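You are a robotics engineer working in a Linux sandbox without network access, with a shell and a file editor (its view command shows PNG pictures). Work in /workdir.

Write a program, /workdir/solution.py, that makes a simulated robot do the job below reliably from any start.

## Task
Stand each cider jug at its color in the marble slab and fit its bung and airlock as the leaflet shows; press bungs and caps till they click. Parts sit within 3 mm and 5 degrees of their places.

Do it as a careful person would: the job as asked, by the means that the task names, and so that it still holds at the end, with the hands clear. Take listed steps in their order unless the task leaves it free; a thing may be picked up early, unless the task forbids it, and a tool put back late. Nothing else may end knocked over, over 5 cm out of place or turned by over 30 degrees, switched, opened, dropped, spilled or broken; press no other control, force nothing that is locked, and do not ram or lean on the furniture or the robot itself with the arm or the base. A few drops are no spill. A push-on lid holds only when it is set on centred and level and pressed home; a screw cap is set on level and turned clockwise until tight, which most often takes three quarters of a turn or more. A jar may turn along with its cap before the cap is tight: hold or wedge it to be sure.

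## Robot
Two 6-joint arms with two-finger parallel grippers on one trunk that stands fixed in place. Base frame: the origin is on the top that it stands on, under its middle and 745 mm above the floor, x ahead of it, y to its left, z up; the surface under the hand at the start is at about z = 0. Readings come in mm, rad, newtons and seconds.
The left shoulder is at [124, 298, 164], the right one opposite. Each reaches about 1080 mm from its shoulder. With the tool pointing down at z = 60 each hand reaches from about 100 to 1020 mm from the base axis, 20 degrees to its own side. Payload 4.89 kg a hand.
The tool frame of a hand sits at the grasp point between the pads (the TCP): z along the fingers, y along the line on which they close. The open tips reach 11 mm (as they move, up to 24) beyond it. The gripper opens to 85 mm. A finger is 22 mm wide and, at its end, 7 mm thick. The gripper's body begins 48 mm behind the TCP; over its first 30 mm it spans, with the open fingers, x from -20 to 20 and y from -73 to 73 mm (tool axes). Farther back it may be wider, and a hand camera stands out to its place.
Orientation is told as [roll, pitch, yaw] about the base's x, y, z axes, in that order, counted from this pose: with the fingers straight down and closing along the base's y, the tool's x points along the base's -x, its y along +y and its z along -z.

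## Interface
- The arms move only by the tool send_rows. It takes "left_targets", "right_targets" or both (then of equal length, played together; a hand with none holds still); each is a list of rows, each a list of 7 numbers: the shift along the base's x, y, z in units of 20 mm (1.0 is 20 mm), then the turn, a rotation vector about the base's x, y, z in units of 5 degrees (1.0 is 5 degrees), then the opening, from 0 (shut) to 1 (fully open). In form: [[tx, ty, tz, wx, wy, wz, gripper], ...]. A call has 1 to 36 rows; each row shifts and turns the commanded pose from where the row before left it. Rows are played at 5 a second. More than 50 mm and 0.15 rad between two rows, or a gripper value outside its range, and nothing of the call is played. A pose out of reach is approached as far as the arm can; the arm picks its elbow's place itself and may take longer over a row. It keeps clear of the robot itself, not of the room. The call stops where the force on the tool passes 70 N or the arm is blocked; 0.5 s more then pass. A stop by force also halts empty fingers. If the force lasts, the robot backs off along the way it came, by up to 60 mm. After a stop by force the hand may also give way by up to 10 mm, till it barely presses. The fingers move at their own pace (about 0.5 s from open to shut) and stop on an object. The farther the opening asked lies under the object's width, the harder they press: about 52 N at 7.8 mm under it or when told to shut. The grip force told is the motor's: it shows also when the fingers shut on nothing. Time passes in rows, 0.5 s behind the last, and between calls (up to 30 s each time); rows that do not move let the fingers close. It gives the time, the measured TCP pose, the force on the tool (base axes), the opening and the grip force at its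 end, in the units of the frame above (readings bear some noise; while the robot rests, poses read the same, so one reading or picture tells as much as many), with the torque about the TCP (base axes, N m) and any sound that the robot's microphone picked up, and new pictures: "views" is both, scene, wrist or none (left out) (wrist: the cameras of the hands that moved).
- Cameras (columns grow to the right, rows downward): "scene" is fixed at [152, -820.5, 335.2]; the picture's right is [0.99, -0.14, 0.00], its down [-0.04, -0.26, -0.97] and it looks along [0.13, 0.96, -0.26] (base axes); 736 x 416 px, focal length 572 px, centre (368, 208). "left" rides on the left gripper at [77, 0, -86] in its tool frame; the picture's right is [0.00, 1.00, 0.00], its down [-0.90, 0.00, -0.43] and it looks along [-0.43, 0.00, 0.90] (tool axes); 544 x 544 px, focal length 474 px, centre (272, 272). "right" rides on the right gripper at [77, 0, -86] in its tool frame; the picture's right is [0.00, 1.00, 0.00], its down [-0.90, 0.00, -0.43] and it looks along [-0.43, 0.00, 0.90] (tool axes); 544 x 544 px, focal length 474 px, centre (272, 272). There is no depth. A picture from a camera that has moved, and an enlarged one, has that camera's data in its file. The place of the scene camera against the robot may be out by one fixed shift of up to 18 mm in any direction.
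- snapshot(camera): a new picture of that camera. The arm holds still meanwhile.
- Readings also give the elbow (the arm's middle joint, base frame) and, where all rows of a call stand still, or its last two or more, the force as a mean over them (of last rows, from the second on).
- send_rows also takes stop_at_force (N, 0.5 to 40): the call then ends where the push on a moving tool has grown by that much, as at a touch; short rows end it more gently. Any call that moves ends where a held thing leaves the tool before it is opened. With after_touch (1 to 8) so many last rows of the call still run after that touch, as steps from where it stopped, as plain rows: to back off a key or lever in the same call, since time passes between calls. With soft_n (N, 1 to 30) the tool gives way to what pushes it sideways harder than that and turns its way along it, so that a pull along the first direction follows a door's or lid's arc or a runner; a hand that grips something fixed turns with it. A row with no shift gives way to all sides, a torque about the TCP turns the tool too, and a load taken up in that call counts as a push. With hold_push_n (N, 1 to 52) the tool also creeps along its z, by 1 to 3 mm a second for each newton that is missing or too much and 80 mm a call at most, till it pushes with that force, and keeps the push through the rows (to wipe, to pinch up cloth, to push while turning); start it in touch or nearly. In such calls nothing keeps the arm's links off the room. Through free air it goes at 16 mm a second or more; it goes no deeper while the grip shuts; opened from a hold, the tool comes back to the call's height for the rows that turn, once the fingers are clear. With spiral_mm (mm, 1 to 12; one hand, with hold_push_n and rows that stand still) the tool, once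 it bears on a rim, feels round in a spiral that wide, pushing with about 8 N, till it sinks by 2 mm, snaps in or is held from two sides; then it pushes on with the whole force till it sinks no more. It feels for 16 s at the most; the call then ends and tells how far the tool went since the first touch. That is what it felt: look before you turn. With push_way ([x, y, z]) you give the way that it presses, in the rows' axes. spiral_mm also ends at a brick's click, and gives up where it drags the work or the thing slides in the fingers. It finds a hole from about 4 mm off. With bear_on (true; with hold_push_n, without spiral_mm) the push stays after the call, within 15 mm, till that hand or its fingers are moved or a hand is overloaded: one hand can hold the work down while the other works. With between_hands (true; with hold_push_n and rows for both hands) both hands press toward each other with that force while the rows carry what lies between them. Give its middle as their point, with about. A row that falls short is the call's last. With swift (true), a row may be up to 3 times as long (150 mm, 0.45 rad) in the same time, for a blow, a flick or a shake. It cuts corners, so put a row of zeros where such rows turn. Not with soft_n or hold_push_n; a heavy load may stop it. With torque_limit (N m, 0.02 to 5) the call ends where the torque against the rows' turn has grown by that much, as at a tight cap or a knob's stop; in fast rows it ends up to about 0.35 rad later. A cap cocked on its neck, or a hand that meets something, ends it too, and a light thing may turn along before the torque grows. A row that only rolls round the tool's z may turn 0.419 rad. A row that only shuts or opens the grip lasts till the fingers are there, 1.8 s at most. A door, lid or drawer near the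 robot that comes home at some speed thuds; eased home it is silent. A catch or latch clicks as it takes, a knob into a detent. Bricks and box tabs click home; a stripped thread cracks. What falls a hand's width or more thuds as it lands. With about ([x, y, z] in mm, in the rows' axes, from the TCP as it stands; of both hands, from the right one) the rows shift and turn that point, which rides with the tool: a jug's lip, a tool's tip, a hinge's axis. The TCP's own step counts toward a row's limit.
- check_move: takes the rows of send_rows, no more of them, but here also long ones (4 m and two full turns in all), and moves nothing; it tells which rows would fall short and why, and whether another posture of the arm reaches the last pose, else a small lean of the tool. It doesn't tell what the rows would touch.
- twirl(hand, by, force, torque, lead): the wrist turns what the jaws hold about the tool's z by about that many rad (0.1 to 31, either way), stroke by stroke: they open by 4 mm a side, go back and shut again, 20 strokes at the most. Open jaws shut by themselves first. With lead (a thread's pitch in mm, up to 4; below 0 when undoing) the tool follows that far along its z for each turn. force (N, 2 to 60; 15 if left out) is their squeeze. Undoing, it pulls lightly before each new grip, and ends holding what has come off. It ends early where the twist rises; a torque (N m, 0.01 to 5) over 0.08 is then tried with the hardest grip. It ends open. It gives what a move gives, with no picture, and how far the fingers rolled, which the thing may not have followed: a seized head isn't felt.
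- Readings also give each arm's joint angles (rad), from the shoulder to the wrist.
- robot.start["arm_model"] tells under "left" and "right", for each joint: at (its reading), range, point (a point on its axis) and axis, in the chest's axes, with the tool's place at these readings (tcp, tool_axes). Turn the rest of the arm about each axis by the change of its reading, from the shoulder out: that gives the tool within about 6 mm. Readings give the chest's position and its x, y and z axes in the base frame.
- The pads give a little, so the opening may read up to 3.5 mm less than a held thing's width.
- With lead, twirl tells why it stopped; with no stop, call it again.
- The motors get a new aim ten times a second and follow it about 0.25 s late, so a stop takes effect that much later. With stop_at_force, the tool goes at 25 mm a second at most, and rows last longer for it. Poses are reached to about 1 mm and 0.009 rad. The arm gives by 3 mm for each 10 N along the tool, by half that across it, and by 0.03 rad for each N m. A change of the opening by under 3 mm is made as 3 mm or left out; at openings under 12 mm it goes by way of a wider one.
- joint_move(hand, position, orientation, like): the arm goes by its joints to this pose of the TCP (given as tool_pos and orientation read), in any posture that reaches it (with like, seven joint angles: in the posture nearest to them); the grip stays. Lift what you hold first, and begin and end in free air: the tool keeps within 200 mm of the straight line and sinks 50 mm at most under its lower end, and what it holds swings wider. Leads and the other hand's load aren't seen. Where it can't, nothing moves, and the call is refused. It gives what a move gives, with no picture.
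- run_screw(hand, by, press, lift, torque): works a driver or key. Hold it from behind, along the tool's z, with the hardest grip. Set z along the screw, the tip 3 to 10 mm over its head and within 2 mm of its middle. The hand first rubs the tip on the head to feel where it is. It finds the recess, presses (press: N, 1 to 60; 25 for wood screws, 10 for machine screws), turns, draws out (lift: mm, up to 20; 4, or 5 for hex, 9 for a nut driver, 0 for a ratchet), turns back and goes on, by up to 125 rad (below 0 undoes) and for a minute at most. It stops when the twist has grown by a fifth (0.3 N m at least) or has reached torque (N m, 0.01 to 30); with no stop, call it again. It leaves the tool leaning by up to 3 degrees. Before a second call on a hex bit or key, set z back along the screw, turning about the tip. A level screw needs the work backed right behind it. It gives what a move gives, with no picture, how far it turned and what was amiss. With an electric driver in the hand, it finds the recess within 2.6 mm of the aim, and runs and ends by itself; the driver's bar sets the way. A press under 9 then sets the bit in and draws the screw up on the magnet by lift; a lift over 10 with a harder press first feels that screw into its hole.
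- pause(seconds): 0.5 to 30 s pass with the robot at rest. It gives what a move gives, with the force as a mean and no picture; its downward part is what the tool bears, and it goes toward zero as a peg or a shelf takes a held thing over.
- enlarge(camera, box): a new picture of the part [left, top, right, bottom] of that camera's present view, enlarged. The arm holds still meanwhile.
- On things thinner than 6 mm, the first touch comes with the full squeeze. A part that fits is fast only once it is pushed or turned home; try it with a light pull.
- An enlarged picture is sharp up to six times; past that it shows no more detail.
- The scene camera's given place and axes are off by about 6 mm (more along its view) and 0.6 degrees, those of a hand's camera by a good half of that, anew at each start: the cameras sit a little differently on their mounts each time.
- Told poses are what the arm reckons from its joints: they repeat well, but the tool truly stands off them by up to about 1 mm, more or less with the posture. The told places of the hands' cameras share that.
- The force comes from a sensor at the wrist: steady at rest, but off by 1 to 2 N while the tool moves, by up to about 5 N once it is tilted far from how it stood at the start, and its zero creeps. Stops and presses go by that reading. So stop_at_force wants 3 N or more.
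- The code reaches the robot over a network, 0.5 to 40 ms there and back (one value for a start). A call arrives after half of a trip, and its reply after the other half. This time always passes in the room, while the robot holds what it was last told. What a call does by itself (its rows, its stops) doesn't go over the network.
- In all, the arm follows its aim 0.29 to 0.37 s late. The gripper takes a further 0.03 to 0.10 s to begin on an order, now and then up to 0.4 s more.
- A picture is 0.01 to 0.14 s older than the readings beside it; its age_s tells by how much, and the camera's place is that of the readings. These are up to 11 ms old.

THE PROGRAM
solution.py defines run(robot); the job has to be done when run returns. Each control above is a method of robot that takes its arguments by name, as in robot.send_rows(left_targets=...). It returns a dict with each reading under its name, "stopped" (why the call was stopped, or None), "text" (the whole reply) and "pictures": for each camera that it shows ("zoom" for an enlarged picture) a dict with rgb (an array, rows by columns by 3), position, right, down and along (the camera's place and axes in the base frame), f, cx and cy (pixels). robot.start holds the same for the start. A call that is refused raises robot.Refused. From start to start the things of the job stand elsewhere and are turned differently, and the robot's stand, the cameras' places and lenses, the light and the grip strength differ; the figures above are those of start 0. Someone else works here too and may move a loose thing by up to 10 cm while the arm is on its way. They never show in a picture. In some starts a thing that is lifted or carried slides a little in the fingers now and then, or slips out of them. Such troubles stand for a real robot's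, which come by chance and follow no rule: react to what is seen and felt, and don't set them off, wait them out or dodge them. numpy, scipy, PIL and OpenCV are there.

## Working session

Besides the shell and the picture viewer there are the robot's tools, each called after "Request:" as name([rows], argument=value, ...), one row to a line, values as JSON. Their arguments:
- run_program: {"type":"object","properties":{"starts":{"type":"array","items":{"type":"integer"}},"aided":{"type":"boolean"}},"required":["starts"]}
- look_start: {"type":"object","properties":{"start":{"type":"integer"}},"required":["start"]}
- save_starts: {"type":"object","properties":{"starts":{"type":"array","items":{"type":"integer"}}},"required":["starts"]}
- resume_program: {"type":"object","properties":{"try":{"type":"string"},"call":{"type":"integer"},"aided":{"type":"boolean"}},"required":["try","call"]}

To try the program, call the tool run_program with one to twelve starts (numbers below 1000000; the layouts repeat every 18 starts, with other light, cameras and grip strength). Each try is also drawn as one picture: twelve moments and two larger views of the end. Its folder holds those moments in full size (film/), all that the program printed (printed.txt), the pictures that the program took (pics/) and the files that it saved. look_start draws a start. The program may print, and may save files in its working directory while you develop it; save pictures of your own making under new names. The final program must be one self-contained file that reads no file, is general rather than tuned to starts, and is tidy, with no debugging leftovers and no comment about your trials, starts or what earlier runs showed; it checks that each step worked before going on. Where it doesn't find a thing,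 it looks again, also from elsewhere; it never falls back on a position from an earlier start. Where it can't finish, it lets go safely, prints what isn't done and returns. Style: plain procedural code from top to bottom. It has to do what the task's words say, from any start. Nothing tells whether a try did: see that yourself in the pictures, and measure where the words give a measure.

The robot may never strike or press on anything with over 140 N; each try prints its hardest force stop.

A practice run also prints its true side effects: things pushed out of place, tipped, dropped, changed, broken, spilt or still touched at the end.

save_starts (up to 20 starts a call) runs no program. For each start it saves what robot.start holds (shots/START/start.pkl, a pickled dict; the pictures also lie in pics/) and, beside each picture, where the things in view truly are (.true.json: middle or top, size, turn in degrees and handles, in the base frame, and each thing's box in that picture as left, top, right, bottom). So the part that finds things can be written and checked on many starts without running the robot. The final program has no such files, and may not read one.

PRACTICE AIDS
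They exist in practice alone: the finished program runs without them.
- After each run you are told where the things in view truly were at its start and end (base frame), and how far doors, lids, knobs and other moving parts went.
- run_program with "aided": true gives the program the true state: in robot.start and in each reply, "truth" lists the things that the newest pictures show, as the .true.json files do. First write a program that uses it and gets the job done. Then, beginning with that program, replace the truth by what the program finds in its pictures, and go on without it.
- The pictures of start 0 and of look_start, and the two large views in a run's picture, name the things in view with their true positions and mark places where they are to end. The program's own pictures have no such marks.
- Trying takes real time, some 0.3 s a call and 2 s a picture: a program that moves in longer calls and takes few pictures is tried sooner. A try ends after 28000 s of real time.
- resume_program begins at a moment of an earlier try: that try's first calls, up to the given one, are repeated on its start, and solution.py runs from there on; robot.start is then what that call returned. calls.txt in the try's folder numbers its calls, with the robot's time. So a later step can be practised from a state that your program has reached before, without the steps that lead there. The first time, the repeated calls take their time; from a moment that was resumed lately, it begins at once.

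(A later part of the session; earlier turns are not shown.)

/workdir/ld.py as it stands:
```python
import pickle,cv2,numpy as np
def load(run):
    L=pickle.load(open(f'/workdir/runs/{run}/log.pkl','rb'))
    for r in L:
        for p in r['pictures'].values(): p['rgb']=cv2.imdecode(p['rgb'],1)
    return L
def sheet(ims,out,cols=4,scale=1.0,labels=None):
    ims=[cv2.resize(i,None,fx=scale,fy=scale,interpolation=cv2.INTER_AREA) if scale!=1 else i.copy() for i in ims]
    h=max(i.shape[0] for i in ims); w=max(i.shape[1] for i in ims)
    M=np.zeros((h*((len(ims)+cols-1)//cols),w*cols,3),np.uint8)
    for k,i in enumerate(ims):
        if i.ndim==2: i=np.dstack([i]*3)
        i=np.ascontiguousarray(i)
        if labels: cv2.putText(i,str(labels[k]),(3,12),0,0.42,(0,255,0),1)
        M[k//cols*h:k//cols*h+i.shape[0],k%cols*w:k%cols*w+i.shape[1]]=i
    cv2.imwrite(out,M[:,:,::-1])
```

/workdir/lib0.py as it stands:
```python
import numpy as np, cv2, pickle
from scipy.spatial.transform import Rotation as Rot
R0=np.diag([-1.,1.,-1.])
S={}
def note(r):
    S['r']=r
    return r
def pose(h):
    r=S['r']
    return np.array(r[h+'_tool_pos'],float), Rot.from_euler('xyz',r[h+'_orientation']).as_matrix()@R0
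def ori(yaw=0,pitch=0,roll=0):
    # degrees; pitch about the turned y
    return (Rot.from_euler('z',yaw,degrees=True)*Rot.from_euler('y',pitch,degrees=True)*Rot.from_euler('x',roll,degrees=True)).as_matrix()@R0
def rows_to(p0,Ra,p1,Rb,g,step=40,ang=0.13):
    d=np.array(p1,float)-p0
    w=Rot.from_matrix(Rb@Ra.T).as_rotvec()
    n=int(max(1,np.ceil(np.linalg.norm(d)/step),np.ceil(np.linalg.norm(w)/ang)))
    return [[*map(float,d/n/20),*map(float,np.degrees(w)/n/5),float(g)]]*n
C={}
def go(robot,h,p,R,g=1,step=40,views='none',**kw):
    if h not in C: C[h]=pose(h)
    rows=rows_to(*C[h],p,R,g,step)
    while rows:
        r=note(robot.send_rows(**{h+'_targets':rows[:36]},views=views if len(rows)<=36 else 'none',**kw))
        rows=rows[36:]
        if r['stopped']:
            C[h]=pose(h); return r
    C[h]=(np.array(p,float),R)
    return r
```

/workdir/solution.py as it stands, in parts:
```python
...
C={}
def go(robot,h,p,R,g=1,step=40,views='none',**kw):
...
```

```bash
cd /workdir; cat lib0.py > exp_head.py; cat >> exp_head.py <<'E'
def sh(tag,r,h='left'):
    extra=[l[:150].replace('the force on the tool changed by as much as was asked; the commanded pose now lies on the row','') for l in r['text'].split('\n') if not l.startswith(('left_','right_','chest','t:','left joints','right joints'))]
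    print(f"[{r['t']:.1f}] {tag}: p",r[h+'_tool_pos'],'F',r[h+'_ft_force'],'w',r[h+'_gripper_width'],r[h+'_finger_force'],extra)
    if r['pictures']: print('    ',[(t['centre'],t['tilt'],t['foot_top_z']) for t in r['truth'] if ('bung' in t['name'] or 'blue stone' in t['name']) and t['centre'][1]>-100])
def dz(robot,d,g,n=1,**kw):
    return note(robot.send_rows(left_targets=[[0,0,d/20/n,0,0,0,g]]*n,**kw))
E
cat exp_head.py > solution.py; cat >> solution.py <<'E'
def pull(robot):
    dz(robot,0,0.6,2)
    z=pose('left')[0][2]
    dz(robot,174-z,0.6,2)
    sh('grip',dz(robot,0,21/85,3))
    for k in range(3): sh('pull',dz(robot,1.5,21/85,1))
    sh('back',dz(robot,-4.5,21/85,2,views='wrist'))
    dz(robot,0,0.6,2); dz(robot,25,0.6,2); dz(robot,0,0,2)
def run(robot):
    note(robot.start); sh('start',robot.start)
    g=21/85
    sh('touch',dz(robot,-28,g,10,stop_at_force=6))
    sh('open',dz(robot,0,0.6,2))
    sh('up',dz(robot,30,0.6,2))
    sh('shut',dz(robot,0,0,2))
    sh('touch',dz(robot,-30,0,20,stop_at_force=5))
    for k in range(10):
        r=dz(robot,-2,0,2); sh('press',r)
        if r['left_ft_force'][2]>60: break
    sh('press',dz(robot,-1.5,0,2))
    sh('still',dz(robot,0,0,6,views='wrist'))
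    sh('up',dz(robot,45,0,3))
    pull(robot)
E
```

```text
(no output)
```

Request:
resume_program(try="007_start0", call=64, aided=true)

```text
start 0: the program ran to its end; ended at 134 s after 28 calls; force stops 0; side effects: none; picture: runs/009_start0/film.png
truly, at the start (base frame, mm): marble jug slab middle [269.0, 53.0, 9.0], turned -85.0 degrees; brown stoneware jug middle [370.0, -196.0, 83.0], turned -55.0 degrees; airlock chamber middle [270.0, -172.0, 55.0], turned -90.0 degrees; airlock float middle [370.0, -300.0, 31.0], turned -90.0 degrees; blue stoneware jug middle [367.0, 395.0, 83.0], turned -50.0 degrees; airlock chamber middle [265.0, 410.0, 55.0], turned -85.0 degrees; airlock float middle [375.0, 291.0, 31.0], turned -85.0 degrees; rubber bung middle [270.0, -235.0, 46.0], turned -90.0 degrees; airlock cap middle [275.0, -308.0, 18.0], turned -90.0 degrees; rubber bung middle [270.0, 348.0, 46.0], turned -85.0 degrees; airlock cap middle [281.0, 275.0, 18.0], turned -85.0 degrees; airlock leaflet middle [608.0, 93.0, 133.0], turned -86.0 degrees; brown jug board middle [325.0, -240.0, 24.0], turned -90.0 degrees; blue jug board middle [326.0, 347.0, 24.0], turned -85.0 degrees
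truly, at the end (base frame, mm): marble jug slab middle [269.0, 53.0, 9.0], turned -85.0 degrees; brown stoneware jug middle [264.0, 107.0, 77.0], turned -85.0 degrees; airlock chamber middle [270.0, -172.0, 55.0], turned -90.0 degrees; airlock float middle [370.0, -300.0, 31.0], turned -90.0 degrees; blue stoneware jug middle [275.0, -3.0, 77.0], turned -85.0 degrees; airlock chamber middle [265.0, 410.0, 55.0], turned -85.0 degrees; airlock float middle [375.0, 291.0, 31.0], turned -85.0 degrees; rubber bung middle [270.0, -235.0, 46.0], turned -90.0 degrees; airlock cap middle [275.0, -308.0, 18.0], turned -90.0 degrees; rubber bung middle [275.0, -2.0, 146.0], turned -15.0 degrees; brown jug board middle [325.0, -240.0, 24.0], turned -90.0 degrees; small green t-shirt middle [317.0, -526.0, 32.0], its own corners (two of the hem, then the upper outer ends) [[241.0, -531.0, 2.0], [311.0, -523.0, 1.0], [370.0, -620.0, 1.0], [264.0, -456.0, 1.0]], the middle of its top edge [409.0, -552.0, 2.0], 20% lying open; airlock leaflet middle [608.0, 93.0, 133.0], turned -86.0 degrees; blue jug board middle [325.0, 347.0, 24.0], turned -85.0 degrees
[99.4] start: p [273.9, -2.1, 194.2] F [-0.2, -0.4, 0.4] w 32.4 51.4 []
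     [([275.0, -3.0, 77.0], 0, [6.0, 148.0]), ([274.0, -2.0, 168.0], 0, [154.0, 182.0])]
[102.0] touch: p [274.6, -2.0, 171.7] F [0.2, -0.2, 1.1] w 32.8 51.4 ["stopped in row 10 (left hand): 's line, as far along as t"]
[103.2] open: p [274.6, -2.0, 171.7] F [0.0, 0.2, 0.9] w 51.6 0.0 []
[104.2] up: p [274.1, -1.7, 201.8] F [-0.3, 0.0, 0.4] w 51.6 0.0 []
[105.6] shut: p [274.2, -1.7, 201.6] F [-0.1, -0.1, 0.4] w 0.0 41.5 []
[109.2] touch: p [274.4, -2.2, 183.7] F [-0.3, 0.3, 1.2] w 0.0 41.4 ["stopped in row 15 (left hand): 's line, as far along as t"]
[110.2] press: p [274.4, -2.2, 183.7] F [-1.3, 1.2, 5.6] w 0.0 42.2 []
[111.2] press: p [274.4, -2.3, 183.7] F [-2.0, 1.2, 9.6] w 0.0 42.0 []
[112.2] press: p [274.5, -2.4, 183.7] F [-2.9, 2.9, 15.9] w 0.0 41.9 []
[113.2] press: p [274.5, -2.5, 183.7] F [-3.5, 3.7, 20.7] w 0.0 42.0 []
[114.3] press: p [274.6, -2.6, 183.7] F [-4.2, 4.5, 25.7] w 0.0 41.6 []
[115.3] press: p [274.6, -2.7, 183.6] F [-5.1, 1.5, 29.8] w 0.0 41.6 []
[116.3] press: p [274.6, -2.6, 183.5] F [-7.2, 4.7, 39.7] w 0.0 41.9 []
[117.3] press: p [274.6, -2.4, 183.5] F [-3.6, 4.1, 38.9] w 0.0 41.9 []
[118.3] press: p [274.6, -2.4, 183.4] F [-4.4, 4.1, 43.7] w 0.0 41.4 []
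[119.4] press: p [274.7, -2.5, 183.4] F [-4.9, 5.0, 48.9] w 0.0 42.1 []
[120.4] press: p [274.8, -2.6, 183.4] F [-5.2, 5.3, 51.4] w 0.0 41.9 []
[122.2] still: p [274.9, -2.8, 183.4] F [-5.0, 4.8, 51.1] w 0.0 42.0 []
     [([275.0, -3.0, 77.0], 0, [6.0, 148.0]), ([275.0, -3.0, 146.0], 0, [132.0, 160.0])]
[123.4] up: p [273.9, -1.3, 206.7] F [-0.6, 0.0, -0.1] w 0.0 41.8 []
[127.3] grip: p [274.4, -1.9, 174.6] F [-0.4, -0.4, 1.1] w 32.8 51.0 []
[128.1] pull: p [274.4, -1.8, 175.5] F [-0.3, -0.1, -0.1] w 32.8 52.1 []
[128.9] pull: p [274.3, -1.8, 177.6] F [0.1, -0.1, 0.0] w 32.8 52.0 []
[129.8] pull: p [274.3, -1.8, 178.6] F [-0.4, 0.1, -0.2] w 32.8 51.8 []
[130.8] back: p [274.4, -1.9, 174.8] F [-0.8, -0.2, 1.6] w 32.8 51.6 []
     [([275.0, -3.0, 77.0], 0, [6.0, 148.0]), ([275.0, -2.0, 146.0], 0, [132.0, 160.0])]
```

```bash
cd /workdir; cut -c1-420 $(ls -d runs/* | tail -1)/printed.txt | head -22
```

```text
[99.4] start: p [273.9, -2.1, 194.2] F [-0.2, -0.4, 0.4] w 32.4 51.4 []
     [([275.0, -3.0, 77.0], 0, [6.0, 148.0]), ([274.0, -2.0, 168.0], 0, [154.0, 182.0])]
[102.0] touch: p [274.6, -2.0, 171.7] F [0.2, -0.2, 1.1] w 32.8 51.4 ["stopped in row 10 (left hand): 's line, as far along as t"]
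[103.2] open: p [274.6, -2.0, 171.7] F [0.0, 0.2, 0.9] w 51.6 0.0 []
[104.2] up: p [274.1, -1.7, 201.8] F [-0.3, 0.0, 0.4] w 51.6 0.0 []
[105.6] shut: p [274.2, -1.7, 201.6] F [-0.1, -0.1, 0.4] w 0.0 41.5 []
[109.2] touch: p [274.4, -2.2, 183.7] F [-0.3, 0.3, 1.2] w 0.0 41.4 ["stopped in row 15 (left hand): 's line, as far along as t"]
[110.2] press: p [274.4, -2.2, 183.7] F [-1.3, 1.2, 5.6] w 0.0 42.2 []
[111.2] press: p [274.4, -2.3, 183.7] F [-2.0, 1.2, 9.6] w 0.0 42.0 []
[112.2] press: p [274.5, -2.4, 183.7] F [-2.9, 2.9, 15.9] w 0.0 41.9 []
[113.2] press: p [274.5, -2.5, 183.7] F [-3.5, 3.7, 20.7] w 0.0 42.0 []
[114.3] press: p [274.6, -2.6, 183.7] F [-4.2, 4.5, 25.7] w 0.0 41.6 []
[115.3] press: p [274.6, -2.7, 183.6] F [-5.1, 1.5, 29.8] w 0.0 41.6 []
[116.3] press: p [274.6, -2.6, 183.5] F [-7.2, 4.7, 39.7] w 0.0 41.9 []
[117.3] press: p [274.6, -2.4, 183.5] F [-3.6, 4.1, 38.9] w 0.0 41.9 []
[118.3] press: p [274.6, -2.4, 183.4] F [-4.4, 4.1, 43.7] w 0.0 41.4 []
[119.4] press: p [274.7, -2.5, 183.4] F [-4.9, 5.0, 48.9] w 0.0 42.1 []
[120.4] press: p [274.8, -2.6, 183.4] F [-5.2, 5.3, 51.4] w 0.0 41.9 []
[122.2] still: p [274.9, -2.8, 183.4] F [-5.0, 4.8, 51.1] w 0.0 42.0 []
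     [([275.0, -3.0, 77.0], 0, [6.0, 148.0]), ([275.0, -3.0, 146.0], 0, [132.0, 160.0])]
[123.4] up: p [273.9, -1.3, 206.7] F [-0.6, 0.0, -0.1] w 0.0 41.8 []
[127.3] grip: p [274.4, -1.9, 174.6] F [-0.4, -0.4, 1.1] w 32.8 51.0 []
```

View /workdir/runs/009_start0/film.png

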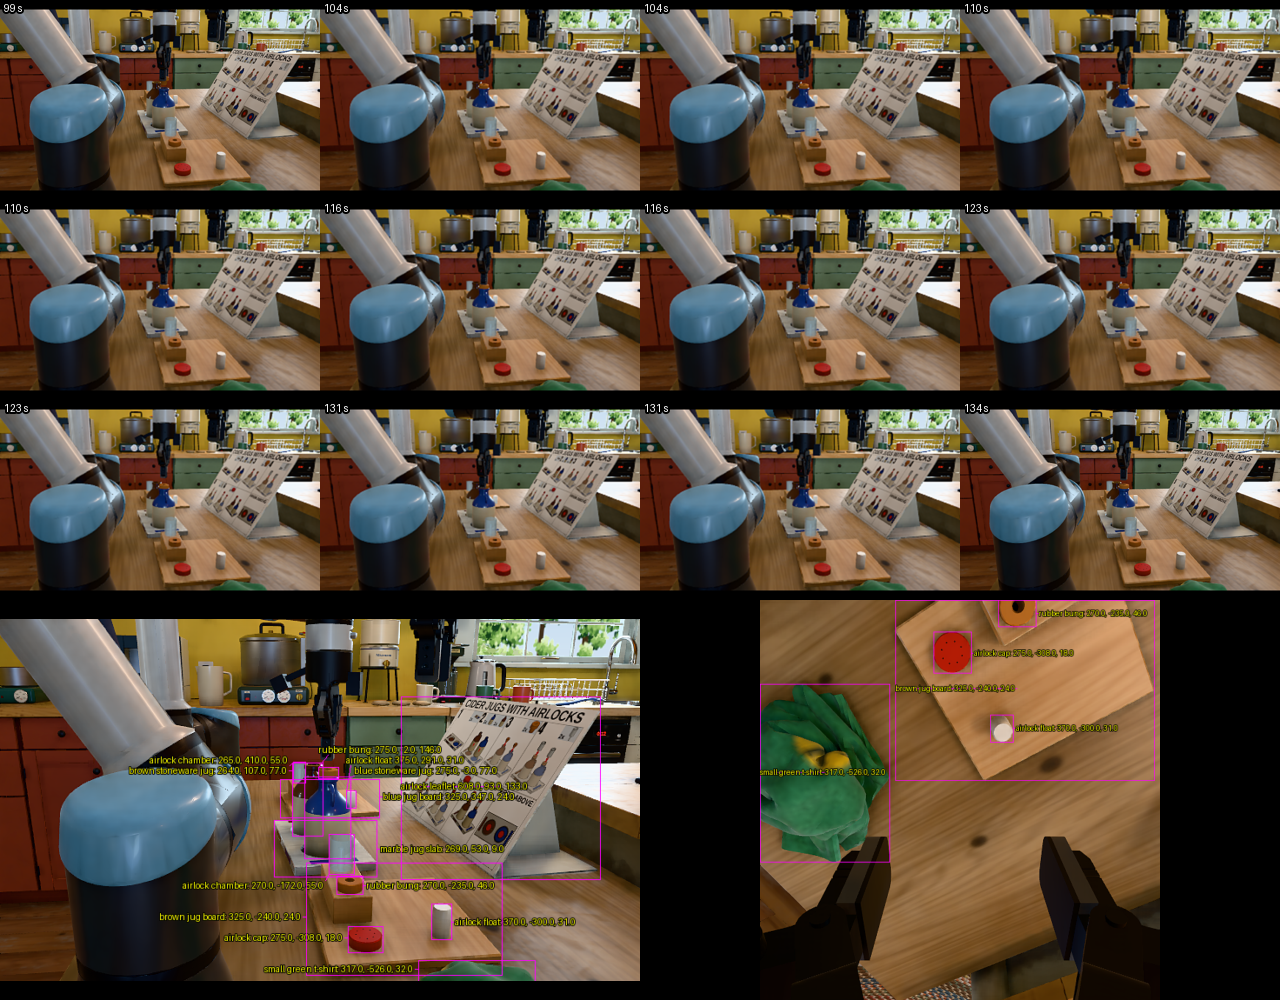

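```bash
cd /workdir; cat exp_head.py > solution.py; cat >> solution.py <<'E'
def turn(robot,deg,g,**kw):
    n=int(np.ceil(abs(deg)/7))
    return note(robot.send_rows(left_targets=[[0,0,0,0,0,deg/5/n,g]]*n,**kw))
def run(robot):
    note(robot.start); sh('start',robot.start)
    g=21/85
    robot.enlarge(camera='scene',box=[335,150,425,215])
    sh('turn',turn(robot,-70,g,views='wrist'))
    sh('touch',dz(robot,-28,g,20,stop_at_force=6))
    sh('f30',dz(robot,-20,g,14,stop_at_force=30))
    robot.enlarge(camera='scene',box=[335,150,425,215])
    for k in range(3): sh('pull',dz(robot,1.5,g,1))
    sh('up',dz(robot,18,g,2))
    sh('spiral',dz(robot,0,g,5,hold_push_n=35,spiral_mm=3))
    sh('up',dz(robot,50,g,10,views='wrist'))
    C['left']=pose('left')
    go(robot,'left',[264,108,215],pose('left')[1],g)
    go(robot,'left',[264,108,195],pose('left')[1],g,views='wrist')
    sh('touch other',dz(robot,-28,g,20,stop_at_force=6,views='wrist'))
    sh('f30',dz(robot,-20,g,14,stop_at_force=30))
    for k in range(3): sh('pull',dz(robot,1.5,g,1))
E
```

```text
(no output)
```

Request:
resume_program(try="007_start0", call=64, aided=true)

```text
start 0: the program ran to its end; ended at 143 s after 18 calls; force stops 0; side effects: cider jug blue is still touched; cider bung is still touched; picture: runs/010_start0/film.png
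truly, at the start (base frame, mm): marble jug slab middle [269.0, 53.0, 9.0], turned -85.0 degrees; brown stoneware jug middle [370.0, -196.0, 83.0], turned -55.0 degrees; airlock chamber middle [270.0, -172.0, 55.0], turned -90.0 degrees; airlock float middle [370.0, -300.0, 31.0], turned -90.0 degrees; blue stoneware jug middle [367.0, 395.0, 83.0], turned -50.0 degrees; airlock chamber middle [265.0, 410.0, 55.0], turned -85.0 degrees; airlock float middle [375.0, 291.0, 31.0], turned -85.0 degrees; rubber bung middle [270.0, -235.0, 46.0], turned -90.0 degrees; airlock cap middle [275.0, -308.0, 18.0], turned -90.0 degrees; rubber bung middle [270.0, 348.0, 46.0], turned -85.0 degrees; airlock cap middle [281.0, 275.0, 18.0], turned -85.0 degrees; airlock leaflet middle [608.0, 93.0, 133.0], turned -86.0 degrees; brown jug board middle [325.0, -240.0, 24.0], turned -90.0 degrees; blue jug board middle [326.0, 347.0, 24.0], turned -85.0 degrees
truly, at the end (base frame, mm): marble jug slab middle [269.0, 53.0, 9.0], turned -85.0 degrees; brown stoneware jug middle [265.0, 150.0, 86.0], turned -76.0 degrees; airlock chamber middle [270.0, -172.0, 55.0], turned -90.0 degrees; airlock float middle [370.0, -300.0, 31.0], turned -90.0 degrees; blue stoneware jug middle [271.0, 62.0, 98.0], turned -72.0 degrees; airlock chamber middle [265.0, 410.0, 55.0], turned -85.0 degrees; airlock float middle [375.0, 291.0, 31.0], turned -85.0 degrees; rubber bung middle [270.0, -235.0, 46.0], turned -90.0 degrees; airlock cap middle [275.0, -308.0, 18.0], turned -90.0 degrees; rubber bung middle [266.0, 102.0, 154.0], turned -72.0 degrees; blue jug board middle [325.0, 347.0, 24.0], turned -85.0 degrees; brown jug board middle [325.0, -240.0, 24.0], turned -90.0 degrees; airlock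 leaflet middle [608.0, 93.0, 133.0], turned -86.0 degrees; small green t-shirt middle [317.0, -526.0, 32.0], its own corners (two of the hem, then the upper outer ends) [[241.0, -531.0, 2.0], [311.0, -523.0, 1.0], [370.0, -620.0, 1.0], [264.0, -456.0, 1.0]], the middle of its top edge [409.0, -552.0, 2.0], 20% lying open
[99.4] start: p [273.9, -2.1, 194.2] F [-0.2, -0.4, 0.4] w 32.4 51.4 []
     [([275.0, -3.0, 77.0], 0, [6.0, 148.0]), ([274.0, -2.0, 168.0], 0, [154.0, 182.0])]
[102.0] turn: p [273.9, -2.3, 193.8] F [-0.2, -0.3, 0.4] w 32.8 51.4 []
     [([275.0, -3.0, 77.0], 0, [6.0, 148.0]), ([274.0, -2.0, 168.0], 0, [154.0, 182.0])]
[104.9] touch: p [274.1, -2.1, 182.6] F [0.0, 0.0, 0.6] w 32.8 51.5 ["stopped in row 12 (left hand): 's line, as far along as t"]
[108.3] f30: p [274.6, -2.5, 171.9] F [-4.2, 4.6, 21.3] w 32.8 51.9 ['heard: snap']
[109.2] pull: p [274.5, -2.4, 171.8] F [-4.7, 1.2, 20.1] w 32.8 51.7 []
[110.0] pull: p [274.5, -2.3, 171.8] F [-3.9, 0.4, 15.2] w 32.8 51.5 []
[110.8] pull: p [274.6, -2.4, 171.9] F [-2.6, 2.9, 11.8] w 32.8 52.1 []
[111.9] up: p [274.1, -1.7, 183.9] F [-0.2, 0.2, -6.0] w 32.8 51.6 []
[130.2] spiral: p [273.5, -4.5, 172.4] F [0.6, 2.4, 0.9] w 32.8 52.0 ['the left tool went since the first touch: [-0.6, -2.1, 0.5]']
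[132.8] up: p [272.8, -4.8, 220.2] F [-0.9, -0.2, -6.3] w 32.8 52.5 []
     [([273.0, -5.0, 125.0], 1, [54.0, 197.0]), ([273.0, -5.0, 194.0], 0, [180.0, 208.0])]
[136.8] touch other: p [264.6, 106.9, 190.5] F [-0.1, -2.7, -4.7] w 32.0 51.9 ["stopped in row 7 (left hand): 's line, as far along as th"]
     [([270.0, 66.0, 107.0], 32, [22.0, 191.0]), ([265.0, 103.0, 165.0], 30, [144.0, 187.0])]
[140.2] f30: p [265.2, 107.0, 179.6] F [-1.3, -1.6, 16.9] w 32.0 51.8 []
[141.0] pull: p [265.3, 107.0, 179.6] F [-1.1, -2.1, 14.3] w 32.0 51.3 []
[141.9] pull: p [265.3, 107.1, 179.6] F [-0.5, -3.4, 9.1] w 32.0 52.0 []
[142.7] pull: p [265.2, 107.1, 179.6] F [0.4, -4.2, 4.3] w 32.0 51.8 []
```

```bash
cd /workdir; cat exp_head.py > solution.py; cat >> solution.py <<'E'
def turn(robot,deg,g,**kw):
    n=int(max(1,np.ceil(abs(deg)/7)))
    return note(robot.send_rows(left_targets=[[0,0,0,0,0,deg/5/n,g]]*n,**kw))
def run(robot):
    note(robot.start)
    g=21/85
    cur=-15
    for yaw,n in [(-15,20),(-85,10),(-85,20),(-75,20),(-70,20),(-65,20),(-55,20),(-45,20),(-35,20),(-25,20),(-15,20),(-5,20),(5,20),(15,20),(25,20),(35,20),(65,20),(95,20),(-100,20),(-115,20),(-145,20),(-175,20)]:
        turn(robot,yaw-cur,g); cur=yaw
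        r=dz(robot,-21,g,n*3//4,stop_at_force=3)
        z=r['left_tool_pos'][2]
        print(yaw,n,z,r['left_ft_force'],bool(r['stopped']),'heard' in r['text'])
        dz(robot,194-z,g,3)
E
```

```text
(no output)
```

Request:
resume_program(try="007_start0", call=64, aided=true)

```text
start 0: the program ran to its end; ended at 222 s after 66 calls; force stops 0; side effects: cider bung is still touched; picture: runs/011_start0/film.png
truly, at the start (base frame, mm): marble jug slab middle [269.0, 53.0, 9.0], turned -85.0 degrees; brown stoneware jug middle [370.0, -196.0, 83.0], turned -55.0 degrees; airlock chamber middle [270.0, -172.0, 55.0], turned -90.0 degrees; airlock float middle [370.0, -300.0, 31.0], turned -90.0 degrees; blue stoneware jug middle [367.0, 395.0, 83.0], turned -50.0 degrees; airlock chamber middle [265.0, 410.0, 55.0], turned -85.0 degrees; airlock float middle [375.0, 291.0, 31.0], turned -85.0 degrees; rubber bung middle [270.0, -235.0, 46.0], turned -90.0 degrees; airlock cap middle [275.0, -308.0, 18.0], turned -90.0 degrees; rubber bung middle [270.0, 348.0, 46.0], turned -85.0 degrees; airlock cap middle [281.0, 275.0, 18.0], turned -85.0 degrees; airlock leaflet middle [608.0, 93.0, 133.0], turned -86.0 degrees; brown jug board middle [325.0, -240.0, 24.0], turned -90.0 degrees; blue jug board middle [326.0, 347.0, 24.0], turned -85.0 degrees
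truly, at the end (base frame, mm): marble jug slab middle [269.0, 53.0, 9.0], turned -85.0 degrees; brown stoneware jug middle [264.0, 107.0, 77.0], turned -85.0 degrees; airlock chamber middle [270.0, -172.0, 55.0], turned -90.0 degrees; airlock float middle [370.0, -300.0, 31.0], turned -90.0 degrees; blue stoneware jug middle [274.0, -2.0, 77.0], turned -73.0 degrees; airlock chamber middle [265.0, 410.0, 55.0], turned -85.0 degrees; airlock float middle [375.0, 291.0, 31.0], turned -85.0 degrees; rubber bung middle [270.0, -235.0, 46.0], turned -90.0 degrees; airlock cap middle [275.0, -308.0, 18.0], turned -90.0 degrees; rubber bung middle [274.0, -2.0, 168.0], turned -172.0 degrees; brown jug board middle [325.0, -240.0, 24.0], turned -90.0 degrees; airlock leaflet middle [608.0, 93.0, 133.0], turned -86.0 degrees; small green t-shirt middle [317.0, -526.0, 32.0], its own corners (two of the hem, then the upper outer ends) [[241.0, -531.0, 2.0], [311.0, -523.0, 1.0], [370.0, -620.0, 1.0], [264.0, -456.0, 1.0]], the middle of its top edge [409.0, -552.0, 2.0], 20% lying open; blue jug board middle [325.0, 347.0, 24.0], turned -85.0 degrees
-15 20 173.4 [-0.1, -0.3, 0.7] False False
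-85 10 184.5 [-0.8, -0.1, -0.8] True False
-85 20 183.3 [-0.3, 0.0, -0.1] True False
-75 20 184.8 [-0.9, 0.0, 1.1] True False
-70 20 181.1 [-0.5, -1.7, 0.4] True False
-65 20 184.7 [2.0, -0.6, 1.9] True False
-55 20 185.2 [-0.8, -0.4, 0.0] True False
-45 20 173.0 [0.2, 0.6, 0.9] False False
-35 20 172.9 [-0.7, -0.3, 0.6] False False
-25 20 172.7 [-0.4, 0.1, 1.2] False False
-15 20 173.0 [-0.6, -0.2, 0.4] False False
-5 20 177.7 [-0.7, 0.9, 0.0] True False
5 20 184.7 [-0.4, 0.2, 0.3] True False
15 20 183.5 [-0.1, 0.3, -0.5] True False
25 20 184.6 [-0.6, 0.2, 0.4] True False
35 20 173.1 [-0.7, 0.1, 0.4] False False
65 20 173.3 [-0.3, 0.3, 0.4] False False
95 20 184.8 [-0.5, 0.1, 0.4] True False
-100 20 173.6 [-0.3, 0.2, 0.3] False False
-115 20 172.1 [-0.6, -0.3, 0.2] False False
-145 20 173.2 [-0.3, -0.3, 0.4] False False
-175 20 184.9 [0.0, -0.4, 0.6] True False
```

```bash
cd /workdir
cat > aided.py <<'E'
import numpy as np, cv2, pickle
from scipy.spatial.transform import Rotation as Rot
R0=np.diag([-1.,1.,-1.])
S={}; C={}; LOG=[]; SEEN={}
def pose(h):
    r=S['r']
    return np.array(r[h+'_tool_pos'],float), Rot.from_euler('xyz',r[h+'_orientation']).as_matrix()@R0
def ori(yaw=0,pitch=0):
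    return (Rot.from_euler('z',yaw,degrees=True)*Rot.from_euler('y',pitch,degrees=True)).as_matrix()@R0
def go(robot,h,p,R,g=1,step=40,tag=None,rest=0,**kw):
    p0,Ra=C[h]; p=np.array(p,float); d=p-p0
    w=Rot.from_matrix(R@Ra.T).as_rotvec()
    n=int(max(1,np.ceil(np.linalg.norm(d)/step),np.ceil(np.linalg.norm(w)/0.14)))
    rows=[[*map(float,d/n/20),*map(float,np.degrees(w)/n/5),float(g)]]*n+[[0,0,0,0,0,0,float(g)]]*(rest+(1 if tag else 0))
    while rows:
        r=S['r']=robot.send_rows(**{h+'_targets':rows[:36]},views='wrist' if tag and len(rows)<=36 else 'none',**kw)
        rows=rows[36:]
        extra=[l[:110] for l in r['text'].split('\n') if not l.startswith(('left_','right_','chest','t:','left joints','right joints')) and 'as much as was asked' not in l]
        if extra: print(f"   !! [{r['t']}]",extra, r[h+'_tool_pos'],r[h+'_gripper_width'])
        if r['stopped']: break
    q,Q=pose(h)
    if r['stopped']:
        t=np.clip((q-p0)@d/max(d@d,1e-9),0,1); C[h]=(p0+t*d,Rot.from_rotvec(w*t).as_matrix()@Ra)
    elif 'stop_at_force' in kw: C[h]=(p,R)
    else: C[h]=(p+0.25*(q-p),R)
    if tag and r['pictures']:
        LOG.append({**r,'tag':tag,'hand':h})
    return r
def brief(tag,r,h):
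    print(f"[{r['t']:.1f}] {h} {tag}: p",r[h+'_tool_pos'],'F',r[h+'_ft_force'],'w',r[h+'_gripper_width'],r[h+'_finger_force'],bool(r['stopped']))
def find(r,name,near):
    c=[t for t in r.get('truth',[]) if name in t['name']]
    return min(c,key=lambda t:np.hypot(*(np.array(t['centre'][:2])-near[:2]))) if c else None
def st(t): return t and (t['name'],t['centre'],t['yaw'],t['tilt'],t['foot_top_z'])
def uv(a): return np.array([np.cos(np.radians(a)),np.sin(np.radians(a))])
def look(robot,h,xy,ztop,yaw,g,tag,depth=160,lat=35):
    return go(robot,h,[*(np.array(xy[:2])+uv(yaw)*(77-lat)),ztop+depth-86],ori(yaw),g,tag=tag)
TIP={'jug':22.8,'bung':23.2,'chamber':22.8,'float':23.7,'cap':22.2}
W={'jug':35,'bung':33,'chamber':34,'float':22,'cap':40}
GRIP={'jug':16,'bung':9.5,'chamber':25,'float':12,'cap':9.5}
SQ={'jug':9,'bung':12,'cap':8,'chamber':5,'float':5}
def run(robot):
    try: job(robot)
    finally:
        for r in LOG:
            r['pictures']={k:{**p,'rgb':cv2.imencode('.png',p['rgb'])[1]} for k,p in r['pictures'].items()}
        pickle.dump(LOG,open('log.pkl','wb'))
def job(robot):
    S['r']=robot.start
    home={'left':np.array([330,480,330.]),'right':np.array([330,-330,330.])}
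    col={'left':'blue','right':'brown'}; flip={'left':0,'right':180}; sg={'left':-1,'right':1}
    for h in home:
        C[h]=pose(h); p,R=C[h]; go(robot,h,[p[0],p[1],360],R)
    things={}
    for h,y in (('right',-200),('left',400)):
        r=go(robot,h,[350,y,360],ori(0,25.5),tag='board')
        b=things[h,'board']=find(r,col[h]+' jug board',np.array([325,y]))
        for n in ('jug','bung','chamber','float','cap'):
            things[h,n]=find(r,'stoneware' if n=='jug' else n,np.array(b['centre']))
        r=go(robot,h,[330,90,360],ori(0,25.5),tag='slab')
        slab=find(r,'slab',np.array([300,90]))
        for z,yaws in ((330,(-45,45,135)),(195,(135,45,-45))):
            for yaw in yaws: go(robot,h,[*slab['centre'][:2],z],ori(sg[h]*yaw),tag='cal')
        go(robot,h,[*slab['centre'][:2],330],ori(0))
        go(robot,h,home[h],ori(sg[h]*90))
    for n in ('jug','bung','chamber','float','cap'):
        for h in ('left','right'):
          for attempt in range(3):
            nm='stoneware' if n=='jug' else n
            t=things[h,n]
            yaw=t['yaw']+flip[h]
            g0=(W[n]+22)/85
            go(robot,h,[*t['centre'][:2],270],ori(yaw),g0)
            for k in range(3):
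                r=look(robot,h,t['centre'],t['foot_top_z'][1],yaw,g0,n+' pick look',depth=160 if n in('jug','chamber') else 210)
                t2=find(r,nm,np.array(t['centre']))
                if t2 is None or np.hypot(*(np.array(t2['centre'])-t['centre'])[:2])>150:
                    print('NOT IN VIEW',st(t)); r=look(robot,h,t['centre'],t['foot_top_z'][1],yaw,g0,n+' wide look',depth=380,lat=77); t2=find(r,nm,np.array(t['centre']))
                moved=np.hypot(*(np.array(t2['centre'])-t['centre'])[:2])>2
                if moved: print('MOVED',r['t'],st(t),st(t2))
                t=t2; yaw=t['yaw']+flip[h]
                if not moved: break
            c=np.array(t['centre'][:2]); top=t['foot_top_z'][1]
            if n=='jug': c=c-uv(t['yaw'])
            zg=top-GRIP[n]+TIP[n]
            go(robot,h,[*c,max(pose(h)[0][2],top+50)],ori(yaw),g0)
            r=go(robot,h,[*c,top+40],ori(yaw),g0,tag=n+' above')
            t2=find(r,nm,c)
            if t2 is None or np.hypot(*(np.array(t2['centre'])-t['centre'])[:2])>2:
                print('MOVED late',r['t'],st(t),st(t2)); things[h,n]=t2 or t; go(robot,h,[*c,270],ori(yaw),g0); continue
            r=go(robot,h,[*c,zg],ori(yaw),g0,stop_at_force=8)
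            if r['stopped']: brief(n+' down',r,h)
            g=max(0,(W[n]-SQ[n])/85)
            r=go(robot,h,[*c,zg],ori(yaw),g,rest=2); brief(n+' grip',r,h)
            u=uv(slab['yaw']); q=np.array(slab['centre'][:2])+u*(55 if h=='left' else -55)
            yaw2=slab['yaw']+flip[h]
            zc=330 if n=='jug' else 300
            lost=False
            for p,y,step,tag in (([*c,zg+45],yaw,15,'lift'),([*c,zc],yaw,30,None),([*q,zc],yaw2,30,'over')):
                r=go(robot,h,p,ori(y),g,step=step,tag=tag and n+' '+tag)
                if r[h+'_finger_force']<3 or r['stopped']: lost=True; break
                if tag:
                    t2=find(r,nm,np.array(p)); off=np.array([*t2['centre'][:2],t2['foot_top_z'][1]+TIP[n]-GRIP[n]])-r[h+'_tool_pos']
                    if np.abs(off).max()>2.2 or t2['tilt']>1 or abs(t2['yaw']-y+flip[h])>2: print('SLID',r['t'],h,n,tag,off.round(1),st(t2),y)
            if not lost:
                s2=find(r,'slab',q)
                if s2 and s2['centre']!=slab['centre']: print('SLAB moved',st(slab),st(s2)); slab=s2
                q=np.array(slab['centre'][:2])+uv(slab['yaw'])*(55 if h=='left' else -55)
                if n!='jug':
                    j=find(r,col[h]+' stoneware',q)
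                    q=np.array(j['centre'][:2])-uv(j['yaw'])
                    lip=j['foot_top_z'][1]
                    ztop={'bung':lip,'chamber':lip+12,'float':lip+60,'cap':lip+60}[n]
                    seat={'bung':lip+12,'chamber':lip+60,'float':lip+60+GRIP[n]+1.5,'cap':lip+63}[n]
                    r=look(robot,h,q,ztop,yaw2,g,n+' target look',depth={'chamber':200,'float':165}.get(n,160))
                else: seat=148
                zs=seat-GRIP[n]+TIP[n]
                clear={'jug':25,'bung':22,'chamber':40,'float':34,'cap':15}[n]
                if not r['stopped']: r=go(robot,h,[*q,zs+clear+5],ori(yaw2),g,step=25)
                if not r['stopped']: r=go(robot,h,[*q,zs+clear],ori(yaw2),g,tag=n+' hover')
                lost=r[h+'_finger_force']<3 or r['stopped']
            if lost:
                brief(n+' LOST',r,h); p,R=pose(h)
                r=go(robot,h,p,R,g0,rest=5,tag='lost'); print('    ',st(find(r,nm,p)))
                r=go(robot,h,[p[0]+30,p[1],360],ori(0,25.5),g0,tag='lost wide'); t2=find(r,nm,p); print('    ',st(t2))
                if t2 is None or t2['tilt']>5: return
                things[h,n]=t2; continue
            t2=find(r,nm,q); off=np.array([*t2['centre'][:2],t2['foot_top_z'][1]+TIP[n]-GRIP[n]])-r[h+'_tool_pos']
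            if np.abs(off).max()>2.2 or t2['tilt']>1:
                print('SLID',r['t'],h,n,'hover',off.round(1),st(t2)); q=q-off[:2]; zs-=off[2]
                go(robot,h,[*q,zs+clear],ori(yaw2),g)
            r=go(robot,h,[*q,zs-(0 if n=='float' else 6)],ori(yaw2),g,step=3,stop_at_force=6); brief(n+' touch (seat z %.1f)'%zs,r,h)
            if n in('bung','cap'):
                for f in (15,25,35):
                    r=go(robot,h,[*q,zs-16],ori(yaw2),g,step=1.5,stop_at_force=f); brief(n+' push %d'%f,r,h)
                    if 'snap' in r['text']: break
                go(robot,h,[*q,pose(h)[0][2]],ori(yaw2),g)
            r=go(robot,h,*C[h],g0,rest=2); 
            go(robot,h,[*q,zs+50],ori(yaw2),g0,step=20)
            r=look(robot,h,q,{'float':208}.get(n,seat),yaw2,g0,n+' check'); print('    ',st(find(r,nm,q)))
            p,R=pose(h)
            go(robot,h,[p[0],p[1],310],ori(yaw2),g0)
            go(robot,h,home[h],ori(sg[h]*90),g0)
            break
E
cp aided.py solution.py
```

```text
(no output)
```

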